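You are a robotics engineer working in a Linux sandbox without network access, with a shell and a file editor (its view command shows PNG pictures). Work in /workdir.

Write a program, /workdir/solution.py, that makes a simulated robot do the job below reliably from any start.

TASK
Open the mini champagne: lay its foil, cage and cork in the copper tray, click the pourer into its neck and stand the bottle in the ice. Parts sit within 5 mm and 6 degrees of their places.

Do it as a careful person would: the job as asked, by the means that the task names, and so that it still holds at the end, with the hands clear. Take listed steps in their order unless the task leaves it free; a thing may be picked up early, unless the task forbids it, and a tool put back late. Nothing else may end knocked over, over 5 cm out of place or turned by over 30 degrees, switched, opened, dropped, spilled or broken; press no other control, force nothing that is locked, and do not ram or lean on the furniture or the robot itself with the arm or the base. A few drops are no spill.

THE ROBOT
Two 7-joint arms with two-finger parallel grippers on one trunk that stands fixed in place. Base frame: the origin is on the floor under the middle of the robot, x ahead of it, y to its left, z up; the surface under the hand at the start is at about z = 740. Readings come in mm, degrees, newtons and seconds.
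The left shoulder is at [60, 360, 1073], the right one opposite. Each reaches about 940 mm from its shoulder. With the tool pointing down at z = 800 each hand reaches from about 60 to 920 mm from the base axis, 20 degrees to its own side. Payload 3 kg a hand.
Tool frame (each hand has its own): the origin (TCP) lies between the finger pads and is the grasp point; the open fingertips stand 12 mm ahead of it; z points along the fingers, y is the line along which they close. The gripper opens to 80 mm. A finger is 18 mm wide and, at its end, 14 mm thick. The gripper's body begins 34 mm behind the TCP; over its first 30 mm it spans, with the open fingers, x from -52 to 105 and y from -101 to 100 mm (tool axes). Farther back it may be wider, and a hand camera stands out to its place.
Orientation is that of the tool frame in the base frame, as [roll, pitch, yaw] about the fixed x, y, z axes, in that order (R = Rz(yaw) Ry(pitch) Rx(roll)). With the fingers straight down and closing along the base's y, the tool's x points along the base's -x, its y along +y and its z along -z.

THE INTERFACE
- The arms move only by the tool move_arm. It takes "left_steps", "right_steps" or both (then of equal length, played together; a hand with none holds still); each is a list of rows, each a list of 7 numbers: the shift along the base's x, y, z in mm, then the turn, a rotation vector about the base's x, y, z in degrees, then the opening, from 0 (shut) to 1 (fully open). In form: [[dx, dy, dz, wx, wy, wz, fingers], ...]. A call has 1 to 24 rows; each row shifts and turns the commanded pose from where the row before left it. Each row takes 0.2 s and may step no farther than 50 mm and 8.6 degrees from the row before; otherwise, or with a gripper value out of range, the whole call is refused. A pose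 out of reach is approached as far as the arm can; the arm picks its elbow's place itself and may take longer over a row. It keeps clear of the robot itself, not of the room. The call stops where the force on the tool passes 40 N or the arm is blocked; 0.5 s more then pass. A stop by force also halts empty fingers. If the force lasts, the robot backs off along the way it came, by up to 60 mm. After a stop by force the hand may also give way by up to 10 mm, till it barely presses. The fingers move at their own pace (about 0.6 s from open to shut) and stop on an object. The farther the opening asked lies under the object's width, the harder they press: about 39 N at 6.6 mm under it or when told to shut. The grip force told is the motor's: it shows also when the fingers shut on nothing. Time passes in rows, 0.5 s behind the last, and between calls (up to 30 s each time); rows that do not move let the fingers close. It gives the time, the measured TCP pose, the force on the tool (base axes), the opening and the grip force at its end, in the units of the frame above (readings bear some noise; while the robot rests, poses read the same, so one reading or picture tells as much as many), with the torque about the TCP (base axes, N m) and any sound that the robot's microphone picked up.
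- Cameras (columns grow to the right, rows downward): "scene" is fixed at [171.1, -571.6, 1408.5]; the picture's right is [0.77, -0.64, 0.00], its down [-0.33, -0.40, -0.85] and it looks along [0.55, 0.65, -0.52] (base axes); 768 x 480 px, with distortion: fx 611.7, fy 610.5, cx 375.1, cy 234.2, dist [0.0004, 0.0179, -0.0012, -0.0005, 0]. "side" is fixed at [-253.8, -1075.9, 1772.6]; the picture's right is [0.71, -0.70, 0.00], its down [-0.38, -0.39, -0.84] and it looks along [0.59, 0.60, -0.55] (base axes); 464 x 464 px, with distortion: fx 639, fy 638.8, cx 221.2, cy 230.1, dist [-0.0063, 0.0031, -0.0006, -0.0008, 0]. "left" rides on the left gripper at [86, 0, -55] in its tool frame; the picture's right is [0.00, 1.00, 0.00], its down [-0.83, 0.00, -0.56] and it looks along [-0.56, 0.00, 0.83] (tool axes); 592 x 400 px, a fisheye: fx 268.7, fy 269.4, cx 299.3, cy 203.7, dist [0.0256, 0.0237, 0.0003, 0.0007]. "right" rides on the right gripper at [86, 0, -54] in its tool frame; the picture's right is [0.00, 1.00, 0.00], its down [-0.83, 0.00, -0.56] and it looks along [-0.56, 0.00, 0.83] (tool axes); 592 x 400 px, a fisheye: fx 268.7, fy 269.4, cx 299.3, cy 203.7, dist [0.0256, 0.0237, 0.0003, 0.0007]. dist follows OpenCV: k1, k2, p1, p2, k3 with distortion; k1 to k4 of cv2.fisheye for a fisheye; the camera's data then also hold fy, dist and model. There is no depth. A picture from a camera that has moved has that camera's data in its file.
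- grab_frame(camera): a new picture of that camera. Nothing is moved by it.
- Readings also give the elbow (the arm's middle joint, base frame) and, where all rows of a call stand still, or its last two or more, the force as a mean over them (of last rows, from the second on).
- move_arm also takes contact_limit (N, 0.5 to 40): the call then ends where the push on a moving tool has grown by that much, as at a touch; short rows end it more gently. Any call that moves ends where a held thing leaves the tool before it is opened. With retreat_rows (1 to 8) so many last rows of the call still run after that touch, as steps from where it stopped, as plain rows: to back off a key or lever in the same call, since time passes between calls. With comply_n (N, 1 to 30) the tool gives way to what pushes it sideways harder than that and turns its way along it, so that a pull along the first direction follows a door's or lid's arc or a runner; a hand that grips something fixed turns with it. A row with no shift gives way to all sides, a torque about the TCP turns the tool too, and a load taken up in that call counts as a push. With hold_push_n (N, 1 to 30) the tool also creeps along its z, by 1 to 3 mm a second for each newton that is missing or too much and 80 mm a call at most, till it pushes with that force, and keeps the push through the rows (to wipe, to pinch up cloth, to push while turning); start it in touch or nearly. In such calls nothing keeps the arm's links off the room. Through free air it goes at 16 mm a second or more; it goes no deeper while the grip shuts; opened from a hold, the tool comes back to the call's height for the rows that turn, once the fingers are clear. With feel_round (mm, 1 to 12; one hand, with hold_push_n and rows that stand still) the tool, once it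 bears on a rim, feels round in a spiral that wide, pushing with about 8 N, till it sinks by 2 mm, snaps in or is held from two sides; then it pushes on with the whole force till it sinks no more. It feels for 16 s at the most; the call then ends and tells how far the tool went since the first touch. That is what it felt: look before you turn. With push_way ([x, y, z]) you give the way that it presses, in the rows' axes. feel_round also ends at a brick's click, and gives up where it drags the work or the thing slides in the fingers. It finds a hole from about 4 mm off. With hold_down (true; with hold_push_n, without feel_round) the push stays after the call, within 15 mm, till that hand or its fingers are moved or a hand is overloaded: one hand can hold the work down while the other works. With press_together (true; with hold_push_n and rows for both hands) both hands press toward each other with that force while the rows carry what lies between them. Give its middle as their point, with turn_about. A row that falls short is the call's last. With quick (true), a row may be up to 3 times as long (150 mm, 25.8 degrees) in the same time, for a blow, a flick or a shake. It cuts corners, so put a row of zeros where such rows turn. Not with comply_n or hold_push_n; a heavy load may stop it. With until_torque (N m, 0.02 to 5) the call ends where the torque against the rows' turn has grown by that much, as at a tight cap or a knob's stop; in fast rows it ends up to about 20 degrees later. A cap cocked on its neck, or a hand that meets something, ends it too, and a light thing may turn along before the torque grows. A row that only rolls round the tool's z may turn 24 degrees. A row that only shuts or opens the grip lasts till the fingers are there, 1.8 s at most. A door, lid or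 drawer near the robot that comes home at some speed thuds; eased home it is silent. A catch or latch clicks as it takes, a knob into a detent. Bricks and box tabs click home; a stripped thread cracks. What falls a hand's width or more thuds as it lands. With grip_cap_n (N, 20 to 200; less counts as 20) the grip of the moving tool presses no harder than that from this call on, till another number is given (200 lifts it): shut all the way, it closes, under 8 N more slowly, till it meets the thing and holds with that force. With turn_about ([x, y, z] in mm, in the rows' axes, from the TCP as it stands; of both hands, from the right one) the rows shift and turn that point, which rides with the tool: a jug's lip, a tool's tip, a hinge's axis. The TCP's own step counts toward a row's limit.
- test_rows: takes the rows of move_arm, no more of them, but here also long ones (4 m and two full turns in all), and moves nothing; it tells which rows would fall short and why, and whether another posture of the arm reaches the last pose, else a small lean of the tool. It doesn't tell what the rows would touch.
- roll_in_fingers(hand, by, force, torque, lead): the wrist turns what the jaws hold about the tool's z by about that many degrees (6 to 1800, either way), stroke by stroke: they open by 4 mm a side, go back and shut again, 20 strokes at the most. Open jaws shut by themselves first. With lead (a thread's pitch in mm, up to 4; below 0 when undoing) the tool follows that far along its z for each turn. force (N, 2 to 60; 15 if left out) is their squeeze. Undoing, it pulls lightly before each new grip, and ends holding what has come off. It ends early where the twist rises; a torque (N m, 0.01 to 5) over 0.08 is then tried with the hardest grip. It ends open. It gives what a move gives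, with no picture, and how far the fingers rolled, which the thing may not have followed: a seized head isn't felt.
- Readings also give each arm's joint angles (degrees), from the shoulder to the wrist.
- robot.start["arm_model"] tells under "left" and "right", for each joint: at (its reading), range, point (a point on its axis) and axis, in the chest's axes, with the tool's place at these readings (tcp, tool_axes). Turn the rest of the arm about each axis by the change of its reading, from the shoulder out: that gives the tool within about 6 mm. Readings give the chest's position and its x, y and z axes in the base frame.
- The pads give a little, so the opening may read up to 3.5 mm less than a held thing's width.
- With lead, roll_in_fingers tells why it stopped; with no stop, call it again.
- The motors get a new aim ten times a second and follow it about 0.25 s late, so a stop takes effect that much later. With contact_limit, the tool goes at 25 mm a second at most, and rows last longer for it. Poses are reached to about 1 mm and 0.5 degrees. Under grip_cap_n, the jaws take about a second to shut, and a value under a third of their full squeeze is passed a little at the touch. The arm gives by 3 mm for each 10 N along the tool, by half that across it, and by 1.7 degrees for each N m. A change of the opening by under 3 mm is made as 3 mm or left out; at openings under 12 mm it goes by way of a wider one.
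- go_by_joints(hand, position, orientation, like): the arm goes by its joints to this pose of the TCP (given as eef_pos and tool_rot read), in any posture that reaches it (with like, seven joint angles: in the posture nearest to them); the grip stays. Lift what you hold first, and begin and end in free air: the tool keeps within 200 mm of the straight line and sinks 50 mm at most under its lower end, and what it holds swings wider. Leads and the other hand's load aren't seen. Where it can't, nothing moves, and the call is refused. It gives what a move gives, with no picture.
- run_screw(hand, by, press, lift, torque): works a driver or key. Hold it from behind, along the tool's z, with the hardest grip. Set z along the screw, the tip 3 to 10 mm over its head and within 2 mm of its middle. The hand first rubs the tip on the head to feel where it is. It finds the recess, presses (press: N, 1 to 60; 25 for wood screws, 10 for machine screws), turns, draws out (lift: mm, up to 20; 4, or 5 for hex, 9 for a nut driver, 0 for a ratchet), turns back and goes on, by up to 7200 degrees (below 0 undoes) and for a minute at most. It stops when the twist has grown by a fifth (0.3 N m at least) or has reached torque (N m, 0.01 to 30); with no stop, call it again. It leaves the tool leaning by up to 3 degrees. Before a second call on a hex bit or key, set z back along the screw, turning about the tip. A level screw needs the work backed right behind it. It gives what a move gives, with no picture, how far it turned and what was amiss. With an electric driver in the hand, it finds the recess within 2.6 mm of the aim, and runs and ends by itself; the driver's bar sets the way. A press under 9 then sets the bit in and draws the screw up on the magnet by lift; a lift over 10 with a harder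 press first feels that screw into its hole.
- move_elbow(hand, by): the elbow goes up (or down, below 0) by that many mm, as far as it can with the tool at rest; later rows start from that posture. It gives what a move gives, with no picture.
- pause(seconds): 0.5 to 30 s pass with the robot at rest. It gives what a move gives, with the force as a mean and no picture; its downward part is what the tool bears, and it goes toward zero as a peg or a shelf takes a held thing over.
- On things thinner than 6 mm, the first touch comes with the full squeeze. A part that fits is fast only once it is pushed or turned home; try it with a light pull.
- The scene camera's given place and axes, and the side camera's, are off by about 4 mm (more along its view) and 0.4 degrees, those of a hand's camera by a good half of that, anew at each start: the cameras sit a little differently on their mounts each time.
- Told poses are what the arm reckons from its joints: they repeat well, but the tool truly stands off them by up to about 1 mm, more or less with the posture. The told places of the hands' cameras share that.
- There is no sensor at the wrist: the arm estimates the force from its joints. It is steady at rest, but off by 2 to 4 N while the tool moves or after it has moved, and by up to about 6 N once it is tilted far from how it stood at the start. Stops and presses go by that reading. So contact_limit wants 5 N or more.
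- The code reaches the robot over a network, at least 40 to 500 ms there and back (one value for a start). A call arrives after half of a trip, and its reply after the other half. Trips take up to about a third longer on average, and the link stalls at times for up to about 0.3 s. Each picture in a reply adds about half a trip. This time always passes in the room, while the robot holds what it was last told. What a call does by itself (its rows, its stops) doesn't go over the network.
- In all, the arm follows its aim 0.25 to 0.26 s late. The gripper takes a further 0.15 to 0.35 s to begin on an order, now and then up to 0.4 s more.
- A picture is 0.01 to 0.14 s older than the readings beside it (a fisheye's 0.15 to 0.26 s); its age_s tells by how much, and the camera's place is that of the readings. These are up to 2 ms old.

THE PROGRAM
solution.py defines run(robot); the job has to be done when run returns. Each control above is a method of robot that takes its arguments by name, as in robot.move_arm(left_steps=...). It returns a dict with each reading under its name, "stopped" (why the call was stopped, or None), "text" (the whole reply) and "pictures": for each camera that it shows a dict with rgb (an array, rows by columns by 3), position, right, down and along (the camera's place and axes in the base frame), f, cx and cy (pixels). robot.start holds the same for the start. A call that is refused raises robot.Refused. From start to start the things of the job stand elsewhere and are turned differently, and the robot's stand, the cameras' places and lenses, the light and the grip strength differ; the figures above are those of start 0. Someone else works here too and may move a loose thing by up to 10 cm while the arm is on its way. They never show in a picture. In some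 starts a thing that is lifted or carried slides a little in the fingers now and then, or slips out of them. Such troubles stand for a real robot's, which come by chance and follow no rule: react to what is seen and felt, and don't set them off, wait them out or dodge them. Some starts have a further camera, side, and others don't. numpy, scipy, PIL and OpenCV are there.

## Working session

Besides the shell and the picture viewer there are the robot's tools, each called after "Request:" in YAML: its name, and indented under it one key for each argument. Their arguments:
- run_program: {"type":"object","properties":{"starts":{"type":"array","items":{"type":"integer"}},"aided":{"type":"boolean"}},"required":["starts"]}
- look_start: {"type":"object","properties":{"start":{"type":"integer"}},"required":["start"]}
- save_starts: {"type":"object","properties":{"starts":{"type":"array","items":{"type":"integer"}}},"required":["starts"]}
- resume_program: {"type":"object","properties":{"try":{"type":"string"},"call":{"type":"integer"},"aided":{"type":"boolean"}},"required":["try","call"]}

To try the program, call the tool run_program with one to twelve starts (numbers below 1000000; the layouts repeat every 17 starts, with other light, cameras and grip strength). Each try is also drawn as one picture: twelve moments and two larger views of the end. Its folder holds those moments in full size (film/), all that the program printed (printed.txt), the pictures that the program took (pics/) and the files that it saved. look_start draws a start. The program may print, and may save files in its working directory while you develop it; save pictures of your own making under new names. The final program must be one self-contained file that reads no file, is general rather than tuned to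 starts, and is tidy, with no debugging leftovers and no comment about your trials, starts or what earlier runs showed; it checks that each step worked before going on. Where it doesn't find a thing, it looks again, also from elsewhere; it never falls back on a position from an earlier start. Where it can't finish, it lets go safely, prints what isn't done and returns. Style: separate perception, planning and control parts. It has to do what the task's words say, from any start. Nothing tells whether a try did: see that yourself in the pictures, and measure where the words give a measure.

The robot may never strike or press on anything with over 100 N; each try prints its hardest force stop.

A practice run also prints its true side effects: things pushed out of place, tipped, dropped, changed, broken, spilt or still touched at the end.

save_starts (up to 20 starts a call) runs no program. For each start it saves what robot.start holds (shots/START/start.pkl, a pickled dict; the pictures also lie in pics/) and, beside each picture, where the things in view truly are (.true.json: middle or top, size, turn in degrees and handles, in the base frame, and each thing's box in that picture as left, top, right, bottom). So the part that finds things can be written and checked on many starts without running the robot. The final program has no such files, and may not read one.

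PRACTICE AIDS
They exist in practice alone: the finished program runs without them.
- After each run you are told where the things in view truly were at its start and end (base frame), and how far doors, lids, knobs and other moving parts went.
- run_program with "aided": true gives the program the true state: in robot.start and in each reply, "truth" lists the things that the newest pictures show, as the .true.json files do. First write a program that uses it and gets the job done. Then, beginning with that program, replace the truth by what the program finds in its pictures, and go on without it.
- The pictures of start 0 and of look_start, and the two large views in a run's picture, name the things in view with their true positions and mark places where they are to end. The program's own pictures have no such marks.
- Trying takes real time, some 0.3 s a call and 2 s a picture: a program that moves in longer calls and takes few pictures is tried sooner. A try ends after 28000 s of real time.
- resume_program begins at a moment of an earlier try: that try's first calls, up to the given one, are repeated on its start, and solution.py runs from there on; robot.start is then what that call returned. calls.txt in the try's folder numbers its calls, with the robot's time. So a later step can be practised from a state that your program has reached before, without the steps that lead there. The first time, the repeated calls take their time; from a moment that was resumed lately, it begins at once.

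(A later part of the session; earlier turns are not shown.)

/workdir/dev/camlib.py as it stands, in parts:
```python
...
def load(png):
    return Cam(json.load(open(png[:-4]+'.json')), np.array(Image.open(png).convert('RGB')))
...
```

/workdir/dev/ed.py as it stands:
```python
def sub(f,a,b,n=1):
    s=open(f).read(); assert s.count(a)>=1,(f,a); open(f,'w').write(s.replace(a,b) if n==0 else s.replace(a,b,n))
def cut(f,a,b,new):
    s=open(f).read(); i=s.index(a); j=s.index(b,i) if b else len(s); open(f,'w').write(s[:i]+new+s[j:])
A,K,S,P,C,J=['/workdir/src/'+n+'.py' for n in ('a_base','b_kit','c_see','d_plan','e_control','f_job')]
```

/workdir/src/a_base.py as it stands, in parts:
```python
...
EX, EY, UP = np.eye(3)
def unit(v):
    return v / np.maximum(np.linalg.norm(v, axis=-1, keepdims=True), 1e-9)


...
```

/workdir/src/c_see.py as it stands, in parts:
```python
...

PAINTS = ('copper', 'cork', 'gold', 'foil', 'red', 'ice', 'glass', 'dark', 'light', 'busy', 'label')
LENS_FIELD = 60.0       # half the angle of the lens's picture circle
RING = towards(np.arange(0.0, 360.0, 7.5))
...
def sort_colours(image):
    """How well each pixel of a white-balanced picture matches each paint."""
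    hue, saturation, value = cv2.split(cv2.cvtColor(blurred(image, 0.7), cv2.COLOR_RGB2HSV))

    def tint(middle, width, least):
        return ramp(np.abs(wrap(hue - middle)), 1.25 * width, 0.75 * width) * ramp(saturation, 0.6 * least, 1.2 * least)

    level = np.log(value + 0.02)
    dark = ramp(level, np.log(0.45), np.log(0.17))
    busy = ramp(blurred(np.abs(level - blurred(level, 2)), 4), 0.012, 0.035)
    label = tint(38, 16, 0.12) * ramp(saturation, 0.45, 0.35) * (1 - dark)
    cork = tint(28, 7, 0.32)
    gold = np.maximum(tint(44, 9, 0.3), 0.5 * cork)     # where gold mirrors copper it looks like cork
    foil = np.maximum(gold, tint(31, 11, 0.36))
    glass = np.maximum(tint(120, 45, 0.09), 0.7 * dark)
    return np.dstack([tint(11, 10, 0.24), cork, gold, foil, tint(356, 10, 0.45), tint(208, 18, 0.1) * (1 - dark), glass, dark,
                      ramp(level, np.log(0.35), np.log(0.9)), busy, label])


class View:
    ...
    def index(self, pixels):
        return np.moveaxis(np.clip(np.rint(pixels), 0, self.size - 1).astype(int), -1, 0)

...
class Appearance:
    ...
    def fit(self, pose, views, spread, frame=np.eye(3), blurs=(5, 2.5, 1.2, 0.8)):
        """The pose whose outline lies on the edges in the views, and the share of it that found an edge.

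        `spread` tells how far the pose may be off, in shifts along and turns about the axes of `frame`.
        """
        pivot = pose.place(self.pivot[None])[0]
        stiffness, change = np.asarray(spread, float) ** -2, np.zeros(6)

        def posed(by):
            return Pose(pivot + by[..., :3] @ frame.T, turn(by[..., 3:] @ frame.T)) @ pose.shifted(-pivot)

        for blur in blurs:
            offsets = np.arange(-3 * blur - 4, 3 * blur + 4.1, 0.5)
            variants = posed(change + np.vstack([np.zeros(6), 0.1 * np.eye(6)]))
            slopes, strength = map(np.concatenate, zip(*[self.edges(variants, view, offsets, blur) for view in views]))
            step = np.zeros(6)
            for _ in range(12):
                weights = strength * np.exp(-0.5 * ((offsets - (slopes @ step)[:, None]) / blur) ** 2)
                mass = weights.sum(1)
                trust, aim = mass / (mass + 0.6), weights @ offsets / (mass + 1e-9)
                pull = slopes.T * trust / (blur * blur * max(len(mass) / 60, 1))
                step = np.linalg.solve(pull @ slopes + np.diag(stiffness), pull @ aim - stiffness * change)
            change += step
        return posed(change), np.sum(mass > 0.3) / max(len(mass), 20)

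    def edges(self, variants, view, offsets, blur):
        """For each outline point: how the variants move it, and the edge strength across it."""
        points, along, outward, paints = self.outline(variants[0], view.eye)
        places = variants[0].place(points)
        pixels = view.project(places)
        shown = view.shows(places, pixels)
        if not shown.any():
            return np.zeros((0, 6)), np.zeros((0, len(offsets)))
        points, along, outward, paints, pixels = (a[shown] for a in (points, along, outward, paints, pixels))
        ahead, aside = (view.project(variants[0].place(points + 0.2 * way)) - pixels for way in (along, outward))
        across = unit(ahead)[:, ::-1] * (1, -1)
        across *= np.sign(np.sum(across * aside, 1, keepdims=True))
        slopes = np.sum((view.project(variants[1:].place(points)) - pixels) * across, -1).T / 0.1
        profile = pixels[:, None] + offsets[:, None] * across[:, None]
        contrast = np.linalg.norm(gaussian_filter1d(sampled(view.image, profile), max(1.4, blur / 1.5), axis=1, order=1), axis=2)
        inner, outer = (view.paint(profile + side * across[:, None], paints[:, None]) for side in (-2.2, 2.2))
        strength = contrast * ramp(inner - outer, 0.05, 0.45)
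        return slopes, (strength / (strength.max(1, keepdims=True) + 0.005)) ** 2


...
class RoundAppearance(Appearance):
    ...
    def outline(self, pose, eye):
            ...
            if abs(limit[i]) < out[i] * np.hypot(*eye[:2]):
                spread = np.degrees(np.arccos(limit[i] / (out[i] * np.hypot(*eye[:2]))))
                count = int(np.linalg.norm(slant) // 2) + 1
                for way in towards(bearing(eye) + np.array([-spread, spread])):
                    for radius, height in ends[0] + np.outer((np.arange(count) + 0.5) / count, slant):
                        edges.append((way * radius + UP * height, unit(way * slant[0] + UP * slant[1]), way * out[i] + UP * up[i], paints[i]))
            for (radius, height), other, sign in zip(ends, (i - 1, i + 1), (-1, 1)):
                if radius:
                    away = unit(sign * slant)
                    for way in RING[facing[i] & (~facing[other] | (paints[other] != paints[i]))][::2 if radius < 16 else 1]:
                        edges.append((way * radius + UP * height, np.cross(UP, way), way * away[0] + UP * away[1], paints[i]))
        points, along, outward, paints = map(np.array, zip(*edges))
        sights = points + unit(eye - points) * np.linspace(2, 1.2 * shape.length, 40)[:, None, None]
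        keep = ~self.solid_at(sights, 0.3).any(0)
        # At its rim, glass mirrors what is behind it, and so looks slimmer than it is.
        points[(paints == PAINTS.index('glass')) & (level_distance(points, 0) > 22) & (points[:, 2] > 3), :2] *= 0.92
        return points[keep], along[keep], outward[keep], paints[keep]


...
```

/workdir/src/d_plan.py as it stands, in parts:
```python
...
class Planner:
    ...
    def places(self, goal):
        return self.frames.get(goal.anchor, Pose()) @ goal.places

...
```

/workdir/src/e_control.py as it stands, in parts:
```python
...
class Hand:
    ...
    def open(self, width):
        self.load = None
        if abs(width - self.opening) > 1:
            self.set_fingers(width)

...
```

View /tmp/a.png

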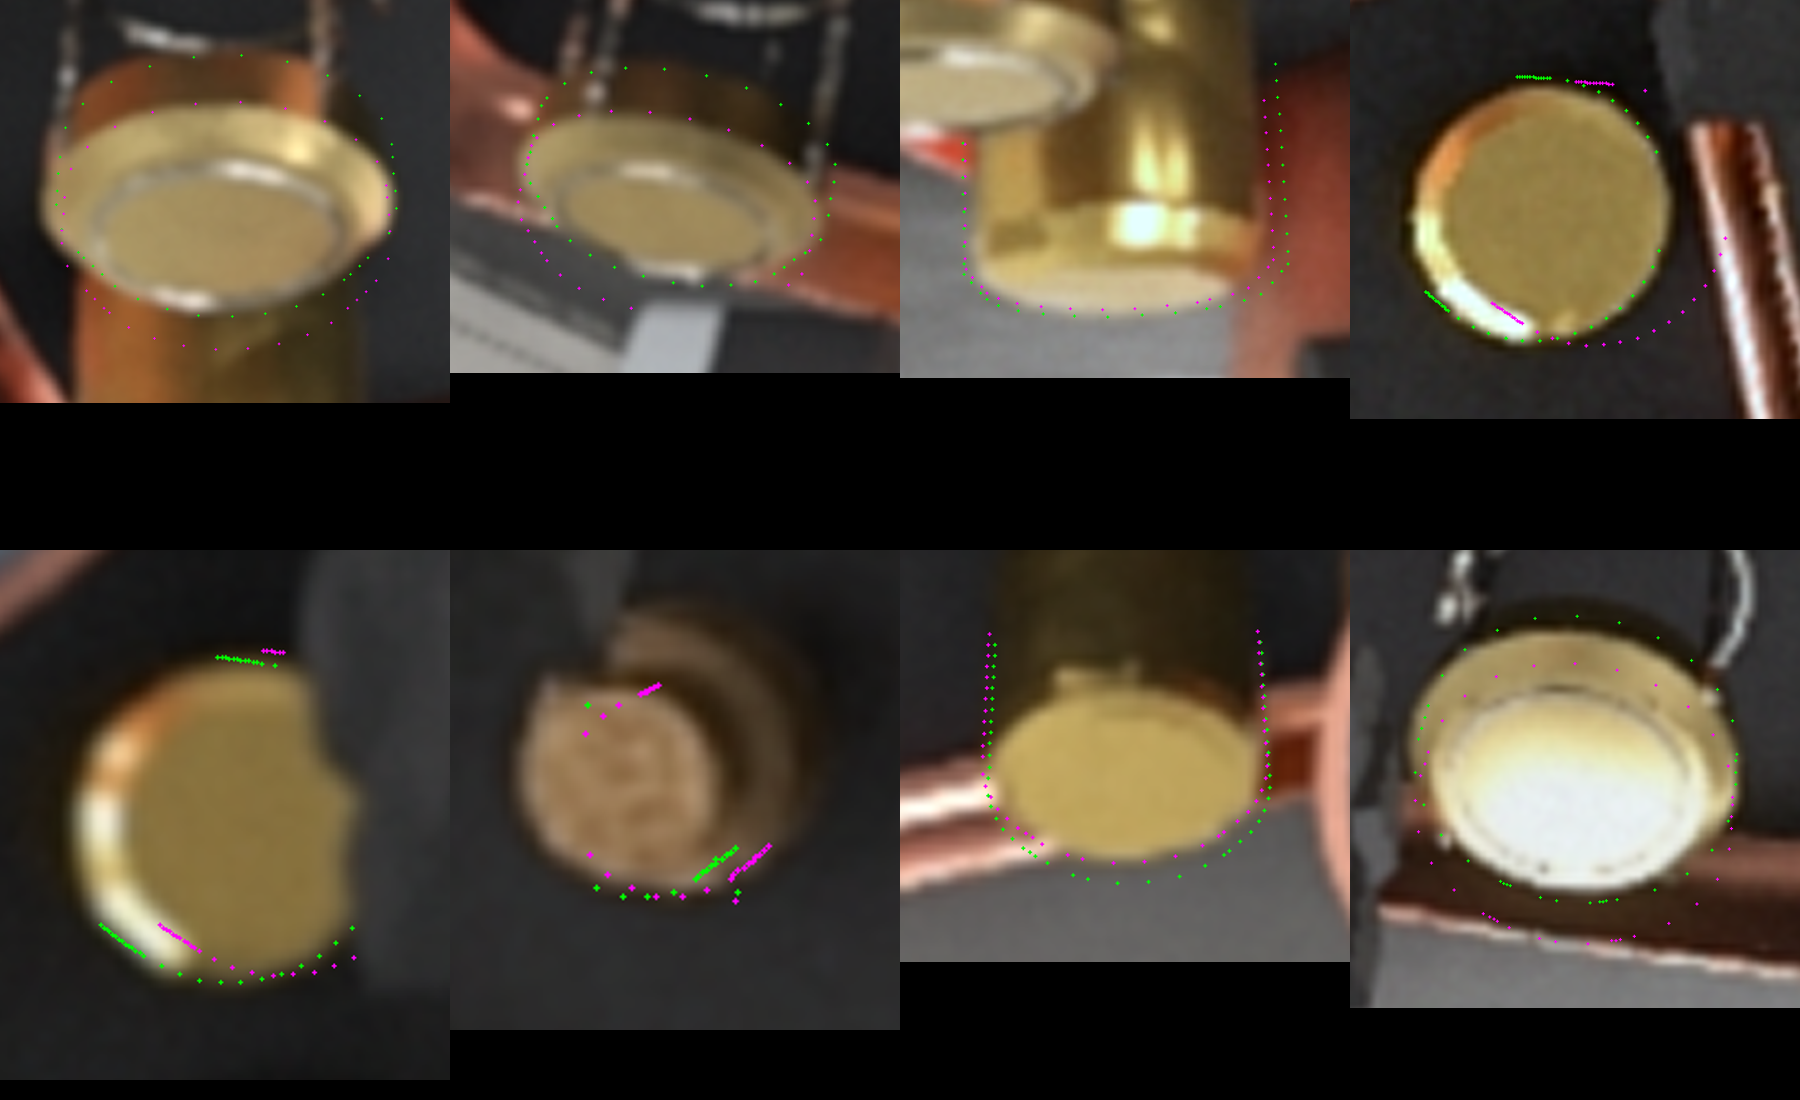

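```bash
cd /workdir/dev; export OMP_NUM_THREADS=1 OPENBLAS_NUM_THREADS=1; cp ../src/c_see.py /tmp/c_see_before_crease.py; cat > /tmp/e.py <<'E'
from ed import *
sub(S,"'light', 'busy', 'label')","'light', 'busy', 'label', 'level')")
sub(S,"busy, label])","busy, label, level / 2])")
sub(S,'''                    away = unit(sign * slant)
                    for way in RING[facing[i] & (~facing[other] | (paints[other] != paints[i]))][::2 if radius < 16 else 1]:
                        edges.append((way * radius + UP * height, np.cross(UP, way), way * away[0] + UP * away[1], paints[i]))
''','''                    away, border = unit(sign * slant), ~facing[other] | (paints[other] != paints[i])
                    creased = sign * (out[i] * up[other] - up[i] * out[other]) > 0.6
                    for k in np.flatnonzero(facing[i] & (border | creased))[::2 if radius < 16 else 1]:
                        paint = paints[i] if border[k] else PAINTS.index('level')
                        edges.append((RING[k] * radius + UP * height, np.cross(UP, RING[k]), RING[k] * away[0] + UP * away[1], paint))
''')
sub(S,"        return slopes, (strength / (strength.max(1, keepdims=True) + 0.005)) ** 2",
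"        extent = np.linalg.norm(ahead, axis=1) * np.linalg.norm(places[shown] - view.eye, axis=1) / (0.2 * view.focal[0])\n        return slopes, (strength / (strength.max(1, keepdims=True) + 0.005)) ** 2, np.minimum(extent, 1)")
sub(S,"return np.zeros((0, 6)), np.zeros((0, len(offsets)))","return np.zeros((0, 6)), np.zeros((0, len(offsets))), np.zeros(0)")
sub(S,'"""For each outline point: how the variants move it, and the edge strength across it."""','"""For each outline point: how the variants move it, the edge strength across it, and how little its edge is foreshortened."""')
sub(S,"slopes, strength = map(","slopes, strength, extent = map(")
sub(S,"trust, aim = mass / (mass + 0.6),","trust, aim = extent * mass / (mass + 0.6),")
sub(S,"np.sum(mass > 0.3) / max(len(mass), 20)","extent @ (mass > 0.3) / max(extent.sum(), 15)")
E
PYTHONPATH=. python /tmp/e.py; python q24.py; python - <<'E'
import pickle
d=pickle.load(open('/workdir/runs/048_start125/snaps.pkl','rb'))
print({k:v['size'] for k,v in d['snaps'][-1]['truth'].items()})
E
```

```text
(40, 110) 14 foil 184.3 63.4 7.3 [-7.8 -1.4 -0.2] [-0.5 -1.3 -1.5] 0.6 0.9 0.8
(40, 110) 21 foil 202.3 64.9 5.5 [-6.2 -1.6 -0.6] [-0.8 -0.4 -1. ] 0.6 0.9 0.7
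(40, 112) 23 foil 209.1 64.8 4.4 [-6.  -0.6 -0.6] [-1.5 -0.5 -0.8] 0.6 0.9 0.7
(40, 112) 24 foil 212.2 64.9 5.0 [-6.5 -0.8 -0.7] [-1.6 -0.6 -1. ] 0.6 0.9 0.7
(40, 112) 26 foil 209.9 64.7 4.8 [-6.3 -0.8 -0.5] [-1.6 -0.7 -0.8] 0.6 0.9 0.7
(40, 112) 33 foil 286.1 47.5 3.1 [-4.5  1.2 -0. ] [-1.5  0.3 -1.4] 0.6 0.9 0.9
(40, 113) 22 foil 206.8 65.3 3.9 [-5.1 -0.6 -0.2] [-1.3  0.3 -0.1] 0.6 0.9 0.7
(40, 114) 23 foil 173.5 40.2 4.0 [-0.4 -0.7 -0.2] [-1.6 -4.5  1. ] 0.4 0.6 0.4
(40, 114) 23 cage 148.4 23.3 4.1 [-1.3 -0.3  0.9] [-2.5 -4.2  1. ] 0.5 0.6 0.4
(40, 116) 21 foil 166.6 40.4 3.7 [-2.8  0.5  0.3] [ 1.  -0.  -1.1] 0.5 0.9 0.4
(40, 116) 28 foil 199.7 64.8 7.2 [-7.4  0.1 -0.6] [-0.2  0.7 -1.2] 0.6 0.9 0.7
(40, 116) 31 foil 280.5 47.3 4.2 [-5.3 -1.3  0.1] [-1.2 -0.4 -1.3] 0.6 1.0 0.9
(40, 116) 39 foil 280.5 47.2 4.2 [-5.6 -0.9  0.2] [-1.4 -0.2 -1.1] 0.6 0.9 0.8
(40, 119) 11 foil 153.6 23.4 3.3 [-0.6 -2.4 -0.3] [-2.   0.6 -0.7] 0.4 0.7 0.7
(40, 119) 24 foil 204.9 65.4 3.7 [-3.4 -0.6 -0.7] [ 0.3 -0.3 -0.2] 0.6 0.9 0.7
(40, 119) 37 cork 329.2 15.8 3.1 [ 0.7 -1.3  0.1] [-1.   1.3  0.1] 0.4 0.8 0.7
(40, 119) 39 foil 190.1 73.5 7.6 [ 8.1 -1.2 -0.9] [ 0.6 -2.2 -0.4] 0.5 0.8 0.6
(40, 119) 41 foil 191.4 73.7 6.9 [ 7.5 -1.4 -1.1] [ 0.7 -2.5 -0.5] 0.5 0.8 0.6
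(40, 120) 14 foil 170.6 40.2 3.0 [-3.3 -0.5  0.8] [-0.2 -0.9 -0.7] 0.6 1.0 0.4
(40, 120) 21 foil 201.4 63.8 5.0 [-5.8 -1.2 -0.1] [-0.9 -0.5 -0.5] 0.6 0.9 0.7
(40, 121) 20 foil 202.3 63.6 5.9 [-6.6 -0.  -0.5] [-0.7  0.1 -0.9] 0.6 0.9 0.7
(40, 121) 23 foil 283.5 46.8 3.5 [-4.1 -0.4  0.1] [-0.6  0.  -0.9] 0.6 0.9 0.9
(48, 112) 24 foil 207.3 64.5 5.1 [-6.7 -0.5 -0.6] [-1.6 -0.6 -1. ] 0.6 0.9 0.7
(48, 113) 19 foil 181.0 51.9 3.4 [-4.4  0.1  0.5] [-0.9  0.3 -0.7] 0.6 0.9 0.6
(48, 118) 28 foil 190.0 47.7 4.5 [-4.8 -2.6  0.3] [-0.3 -2.5 -2. ] 0.5 0.9 0.6
(48, 118) 29 foil 254.9 61.5 5.7 [-6.3  0.7  0. ] [-0.6 -0.  -1.1] 0.6 1.0 0.5
(48, 122) 9 foil 142.7 64.4 9.7 [-10.9  -2.   -0.3] [-1.4 -0.2 -1.8] 0.5 0.9 0.8
(48, 122) 21 foil 182.0 51.5 3.7 [-4.8 -1.   0.1] [-1.2  0.1 -0.9] 0.6 0.9 0.7
(48, 122) 29 foil 239.4 59.1 5.7 [-6.4 -2.1 -0.4] [-0.9 -0.6 -1.6] 0.6 1.0 0.6
(48, 122) 31 foil 287.2 46.9 4.1 [-5.5 -1.5 -0.1] [-1.7 -0.  -1.9] 0.6 0.9 0.8
(48, 122) 36 foil 287.3 46.7 3.5 [-4.8 -0.5 -0. ] [-1.4  0.2 -1.8] 0.6 1.0 0.9
(48, 122) 44 foil 284.4 46.3 3.4 [-4.9 -0.7  0.2] [-1.5 -0.1 -1.5] 0.6 0.9 0.8
(48, 125) 16 foil 182.5 50.6 3.3 [-5.  -0.9  0.3] [-1.7 -0.8 -1.1] 0.6 0.9 0.6
foil 0 17 part [0.4 0.7 0.1] [0.9 1.2 0.3] tray [-0.   0.6 -0.2] [1.1 1.2 0.5]
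foil 20 21 part [-0.3 -0.3 -0.5] [1.3 1.2 0.5] tray [-0.6 -0.  -0.8] [0.9 1.  0.4]
foil 40 44 part [-3.  -0.7  0.1] [1.6 0.8 0.3] tray [-0.8 -0.3 -1. ] [0.7 1.  0.5]
foil 55 16 part [-4.7 -0.9 -0.5] [5.  0.7 0.3] tray [-0.7 -0.6 -0.9] [0.7 0.8 0.5]
cage 0 2 part [-1.5 -0.9  1.2] [0.3 0.2 0. ] tray [-1.6 -0.9 -0.6] [0.  0.  0.1]
cage 20 26 part [-1.2 -0.2  0.9] [1.2 0.8 0.3] tray [-1.  -0.3 -0.9] [1.  1.3 0.6]
cage 40 31 part [-0.7 -0.7  0.5] [1.2 0.7 0.2] tray [-0.8 -0.2 -1.1] [0.6 0.7 0.4]
cage 55 15 part [-0.4 -0.7  0.3] [0.8 0.7 0.2] tray [-0.8 -0.6 -0.7] [0.9 0.8 0.3]
cork 0 9 part [ 0.2 -0.9  0.1] [1.1 1.1 0.1] tray [ 0.1 -0.2 -0. ] [1.1 1.2 0.4]
cork 20 32 part [-1.4 -0.6  0.1] [0.9 0.6 0.1] tray [-0.9 -0.  -1. ] [0.7 0.6 0.3]
cork 40 15 part [-1.7 -0.3  0.1] [1.1 0.3 0.1] tray [-1.2  0.2 -1. ] [0.8 0.4 0.5]
cork 55 4 part [-1.4 -0.5  0.1] [0.6 0.5 0.2] tray [-0.6 -1.2 -0.6] [0.2 1.5 0.3]
{'tray': [260.0, 150.0, 96.0], 'bottle': [56.0, 56.0, 190.0], 'foil': [36.0, 36.0, 42.0], 'cage': [33.0, 31.0, 35.0], 'cork': [26.0, 26.0, 34.0], 'pourer': [27.0, 27.0, 68.0], 'leaflet': [420.0, 193.0, 265.0]}
```

```bash
cd /workdir && wc -l src/* && cat build.sh && cat src/a_base.py src/b_kit.py
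```

```text
   126 src/a_base.py
   183 src/b_kit.py
   609 src/c_see.py
   678 src/d_plan.py
   205 src/e_control.py
   391 src/f_job.py
  2192 total
#!/bin/bash
# build.sh [dev]: concatenates src/*.py (and the dev tail) into solution.py
cd /workdir; cat src/*.py > solution.py; [ "$1" = dev ] && cat dev/tail.py >> solution.py; [ -n "$2" ] && cat "$2" >> solution.py
python -c "import ast;ast.parse(open('solution.py').read())" && wc -l solution.py
"""Opens a mini champagne: foil, cage and cork go to their places in the tray, the pourer is
clicked into the neck, and the bottle is stood in the ice.

Lengths are in mm, angles in degrees, forces in newtons; places are in the robot's base frame.
"""
from collections import Counter
from contextlib import suppress
from copy import copy
from dataclasses import dataclass, replace
from functools import cache
from itertools import chain, islice, product

import cv2
import numpy as np
from scipy.ndimage import binary_closing, binary_fill_holes, distance_transform_edt, gaussian_filter1d
from scipy.spatial.transform import Rotation

# ======================================================================================
# Geometry
# ======================================================================================

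EX, EY, UP = np.eye(3)


def unit(v):
    return v / np.maximum(np.linalg.norm(v, axis=-1, keepdims=True), 1e-9)


def wrap(angle):
    return (angle + 180) % 360 - 180


def turn(vector):
    """Rotation matrices of rotation vectors."""
    vector = np.asarray(vector, float)
    flat = Rotation.from_rotvec(vector.reshape(-1, 3), degrees=True).as_matrix()
    return flat.reshape(vector.shape + (3,))


def turn_of(matrix):
    """Rotation vectors of rotation matrices."""
    return Rotation.from_matrix(matrix.reshape(-1, 3, 3)).as_rotvec(degrees=True).reshape(matrix.shape[:-1])


def about(axis, angle):
    return turn(np.multiply.outer(angle, axis))


def bearing(v):
    return np.degrees(np.arctan2(v[..., 1], v[..., 0]))


def towards(angle):
    return about(UP, angle)[..., 0]


def angle_between(a, b):
    return np.degrees(np.arccos(np.clip(np.sum(a * b, -1), -1, 1)))


def level_distance(a, b):
    return np.linalg.norm((np.asarray(a) - b)[..., :2], axis=-1)


def lattice(*axes):
    """All combinations of the values given for each axis, one to a row."""
    return np.stack(np.meshgrid(*axes, indexing='ij'), -1).reshape(-1, len(axes)).astype(float)


class Pose:
    """A place with axes (the columns of `axes`), or a stack of them."""

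    def __init__(self, at=(0, 0, 0), axes=np.eye(3)):
        at, axes = np.asarray(at, float), np.asarray(axes, float)
        stack = np.broadcast_shapes(at.shape[:-1], axes.shape[:-2])
        self.at = np.broadcast_to(at, stack + (3,))
        self.axes = np.broadcast_to(axes, stack + (3, 3))

    def __getitem__(self, index):
        return Pose(self.at[index], self.axes[index])

    def __len__(self):
        return len(self.at)

    def __matmul__(self, other):
        return Pose(self.at + (self.axes @ other.at[..., None])[..., 0], self.axes @ other.axes)

    def inverse(self):
        back = np.swapaxes(self.axes, -1, -2)
        return Pose(-(back @ self.at[..., None])[..., 0], back)

    def shifted(self, by):
        return Pose(self.at + by, self.axes)

    def place(self, points):
        """Rows of local points in the outer frame."""
        return points @ np.swapaxes(self.axes, -1, -2) + self.at[..., None, :]

    def local(self, points):
        """Outer points in this (single) pose's frame."""
        return (points - self.at) @ self.axes

    def step_to(self, goal):
        """The shift and the rotation vector that lead to `goal`."""
        return goal.at - self.at, turn_of(goal.axes @ np.swapaxes(self.axes, -1, -2))

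    def near(self, other, shift, angle):
        return all(np.linalg.norm(step) < limit for step, limit in zip(self.step_to(other), (shift, angle)))

    def flat(self):
        return Pose(self.at.reshape(-1, 3), self.axes.reshape(-1, 3, 3))

    @property
    def z(self):
        return self.axes[..., 2]

    @property
    def yaw(self):
        return bearing(self.axes[..., 0])


def join(poses):
    """One stack of all these poses and stacks."""
    stacks = [pose.flat() for pose in poses]
    return Pose(np.concatenate([s.at for s in stacks]), np.concatenate([s.axes for s in stacks]))

# ======================================================================================
# Shapes of the kit and of the hand
# ======================================================================================

TABLE = 740.0


class Solid:
    """A slab with rounded corners: a box, cylinder, ring or ball, as its measures say."""

    def __init__(self, pose, half, corner=0.0, wall=0.0, pad=0.0):
        self.pose, self.half, self.corner, self.wall, self.pad = pose, np.asarray(half, float), corner, wall, pad

    def moved(self, pose):
        return Solid(pose @ self.pose, self.half, self.corner, self.wall, self.pad)

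    def bounds(self):
        extent = np.abs(self.pose.axes) @ self.half + self.pad
        return self.pose.at - extent, self.pose.at + extent

    def distance(self, points):
        out = np.abs(self.pose.local(points)) - self.half
        x, y, z = out[..., 0] + self.corner, out[..., 1] + self.corner, out[..., 2]
        side = np.hypot(np.maximum(x, 0), np.maximum(y, 0)) + np.minimum(np.maximum(x, y), 0) - self.corner
        if self.wall:
            side = np.maximum(side, -side - self.wall)
        return np.hypot(np.maximum(side, 0), np.maximum(z, 0)) + np.minimum(np.maximum(side, z), 0) - self.pad

    def entry(self, eye, rays):
        """How far each ray from `eye` goes before it meets the solid's outer surface."""
        eye, rays, half = self.pose.local(eye), rays @ self.pose.axes + 1e-9, self.half + self.pad
        ends = np.stack([(-half - eye) / rays, (half - eye) / rays])
        near, far = ends.min(0).max(-1), ends.max(0).min(-1)
        if self.corner + self.pad == half[0]:
            curved = np.array([1, 1, self.pad > 0])
            a, b = (rays * rays) @ curved, (rays * eye) @ curved
            root = np.sqrt(np.maximum(b * b - a * ((eye * eye) @ curved - half[0] ** 2), 0))
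            near, far = np.maximum(near, (-b - root) / a), np.minimum(far, (-b + root) / a)
        return np.where((near < far) & (near > 0), near, np.inf)

    def skin(self, spacing):
        """Points on the surface of a box or cylinder."""
        points = lattice(*[np.linspace(-h, h, int(np.ceil(2 * h / spacing)) + 1) for h in self.half])
        points = points[np.any(np.abs(points) > self.half - 1e-6, axis=1)]
        if self.corner:
            points[:, :2] *= (self.corner / np.maximum(level_distance(points, 0), self.corner))[:, None]
        return self.pose.place(points)


def box(low, high):
    low, high = np.array(low, float), np.array(high, float)
    return Solid(Pose((low + high) / 2), (high - low) / 2)


def drum(radius, low, high, wall=0.0, x=0.0):
    return Solid(Pose((x, 0, (low + high) / 2)), (radius, radius, (high - low) / 2), radius, wall)


def ball(centre, radius):
    return Solid(Pose(centre), (0, 0, 0), pad=radius)


class Round:
    """A turned shape. Its profile runs from the foot up: (height, radius, paint from there on).

    `tilts` are the angles of its axis off the vertical at which it can lie on its side.
    """

    def __init__(self, name, profile, tilts=(90,)):
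        self.name, self.tilts = name, tilts
        self.heights, self.radii = np.array([row[:2] for row in profile], float).T
        self.paints = [row[2] for row in profile]
        self.length, self.radius = self.heights[-1], self.radii.max()
        bands = zip(self.heights, self.heights[1:], self.radii, self.radii[1:])
        self.solids = [drum(max(r0, r1), h0, h1) for h0, h1, r0, r1 in bands if h1 > h0]

    def radius_at(self, height):
        return np.interp(height, self.heights, self.radii)

    def middle(self, pose):
        return pose.at + pose.z * self.length / 2

    def rise(self, axis):
        """How high the foot's centre is when the shape rests with its axis along `axis`."""
        up = np.asarray(axis)[..., 2:]
        return np.max(self.radii * np.sqrt(np.maximum(1 - up * up, 0)) - self.heights * up, axis=-1)

    def resting(self, middle, axes, ground):
        """The pose with these axes and its middle over `middle` that rests on the ground."""
        at = middle - axes[..., 2] * self.length / 2
        return Pose(at * (1, 1, 0) + np.multiply.outer(ground + self.rise(axes[..., 2]), UP), axes)


BOTTLE = Round('bottle', [(0, 23, 'glass'), (2, 26.3, 'glass'), (6, 28, 'glass'), (95, 28, 'glass'), (105, 26.5, 'glass'), (124, 21, 'dark'),
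                          (133.5, 18.2, 'gold'), (150, 15, 'gold'), (173, 13, 'glass'), (181, 13.5, 'glass'),
                          (186, 13.5, 'glass'), (190, 12.5, 'glass')])
FOIL = Round('foil', [(0, 17.7, 'red'), (3, 17.7, 'foil'), (40, 17.7, 'foil'), (42.5, 15.5, 'foil')])
CAGE = Round('cage', [(0, 15.5, None), (26, 14.8, 'gold'), (31.5, 14.8, 'gold'), (35, 11.8, 'gold')])
CORK = Round('cork', [(0, 8.7, 'cork'), (16, 8.7, 'cork'), (16, 11, 'cork'), (18, 12.4, 'cork'), (25, 13, 'cork'),
                      (31.5, 12.4, 'cork'), (34, 10.4, 'cork')], tilts=(76, 90))
POURER = Round('pourer', [(0, 8.2, 'dark'), (18, 8.2, 'dark'), (18, 13.5, 'copper'), (35, 13.5, 'copper'),
                          (40, 7.5, 'copper'), (57, 6.5, 'copper'), (68, 8, 'copper')])
STAND = Round('stand', [(0, 22, 'cork'), (21, 22, 'cork')])


class Tray:
    """The tray with its ice bucket; x runs from the bucket to the flat part."""
    name = 'tray'
    half, corner, rim, floor = np.array([130.0, 75.0]), 21.0, 20.0, 4.0
    bucket_x, bucket_radius, bucket_top = -55.0, 62.5, 96.0
    ice, well_radius, well_floor = 88.0, 30.0, 16.0
    weight_centre, bearing_radius = np.array([-28.0, 0, 0]), 85.0
    solids = [Solid(Pose((0, 0, rim / 2)), (*half, rim / 2), corner, wall=8),
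              Solid(Pose((0, 0, 0)), (*half, floor / 2), corner),
              drum(bucket_radius, 0, bucket_top, wall=bucket_radius - well_radius, x=bucket_x)]


class Leaflet:
    """The board with the instructions; it leans back, towards its +y, from its lower edge."""
    name = 'leaflet'
    half_width, slope = 210.0, about(EX, -30) @ UP
    solids = [Solid(Pose(153 * slope + 6 * EY, about(EX, -30)), (half_width, 8, 153)), box((-half_width, 0, 0), (half_width, 193, 12))]


TRAY, LEAFLET = Tray(), Leaflet()
PARTS = FOIL, CAGE, CORK
HEAD_DOWN = about(EX, 180)

# How high each part sits on its base, and where the leaflet puts each thing in the tray.
SEATS = {(FOIL, BOTTLE): 170, (CAGE, BOTTLE): 175, (CORK, BOTTLE): 174, (POURER, BOTTLE): 172, (POURER, STAND): 3}
IN_TRAY = {FOIL: Pose((40, 35, TRAY.floor)), CAGE: Pose((95, 25, TRAY.floor)),
           CORK: Pose((65, -35, TRAY.floor + CORK.length), HEAD_DOWN),
           BOTTLE: Pose((TRAY.bucket_x, 0, TRAY.well_floor))}

LABEL_EDGES, LABEL_HEIGHTS = (-165, -15), (32, 44, 56, 68)     # bearings round the bottle, and heights on it


@cache
def dressed(base, parts):
    """The outer shape of a thing with these parts on it."""
    if not parts:
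        return base
    layers = [(base, 0)] + [(part, SEATS[part, base]) for part in parts]
    bands = [(h0 + seat, h1 + seat, r0, r1, paint) for shape, seat in layers
             for h0, h1, r0, r1, paint in zip(shape.heights, shape.heights[1:], shape.radii, shape.radii[1:], shape.paints)
             if h1 > h0 and paint]
    levels, profile = np.unique([band[:2] for band in bands]), []
    for span in zip(levels, levels[1:]):
        radii, paint = max(((np.interp(span, band[:2], band[2:4]), band[4]) for band in bands if band[0] < np.mean(span) < band[1]),
                           key=lambda layer: layer[0].sum())
        if profile and abs(profile[-1][1] - radii[0]) < 0.01:
            profile.pop()
        elif profile and profile[-1][1] < radii[0]:
            profile[-1] = (*profile[-1][:2], paint)
        profile += [(span[0], radii[0], paint), (span[1], radii[1], paint)]
    return Round(base.name, profile)


FULL_OPENING = 80.0
CAMERA = Pose((86, 0, -55), about(EY, -34))
HAND_BODY = [box((-17, -101, -52), (17, 101, -34)), box((-25, -101, -72), (25, 101, -52)),
             box((-32, -101, -110), (32, 101, -72)), box((-28, -95, -150), (28, 95, -110)),
             box((-52, -16, -81), (-25, 16, -45)), drum(44, -207, -108),
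             Solid(Pose((91, 0, -67), CAMERA.axes), (14, 13, 14)),
             Solid(Pose((55, 0, -85), about(EY, -24)), (28, 5, 5))]


def fingers(width):
    return [box(*np.sort([(-9, side * (width / 2 + gap), z0), (9, side * (width / 2 + thick), z1)], axis=0))
            for side in (1, -1) for gap, thick, z0, z1 in ((0, 15, -12, 12), (6, 26, -34, -12))]


def hand_solids(tool, width):
    return [solid.moved(tool) for solid in HAND_BODY + fingers(width)]


def hand_frame(heading, tilt):
    """Tool axes that point down, tilted about the closing line towards `heading`.

    The camera is on the side away from `heading`: underneath for a positive tilt.
    """
    return about(UP, heading) @ about(EY, -np.asarray(tilt, float)) @ np.diag([-1.0, 1.0, -1.0])
```

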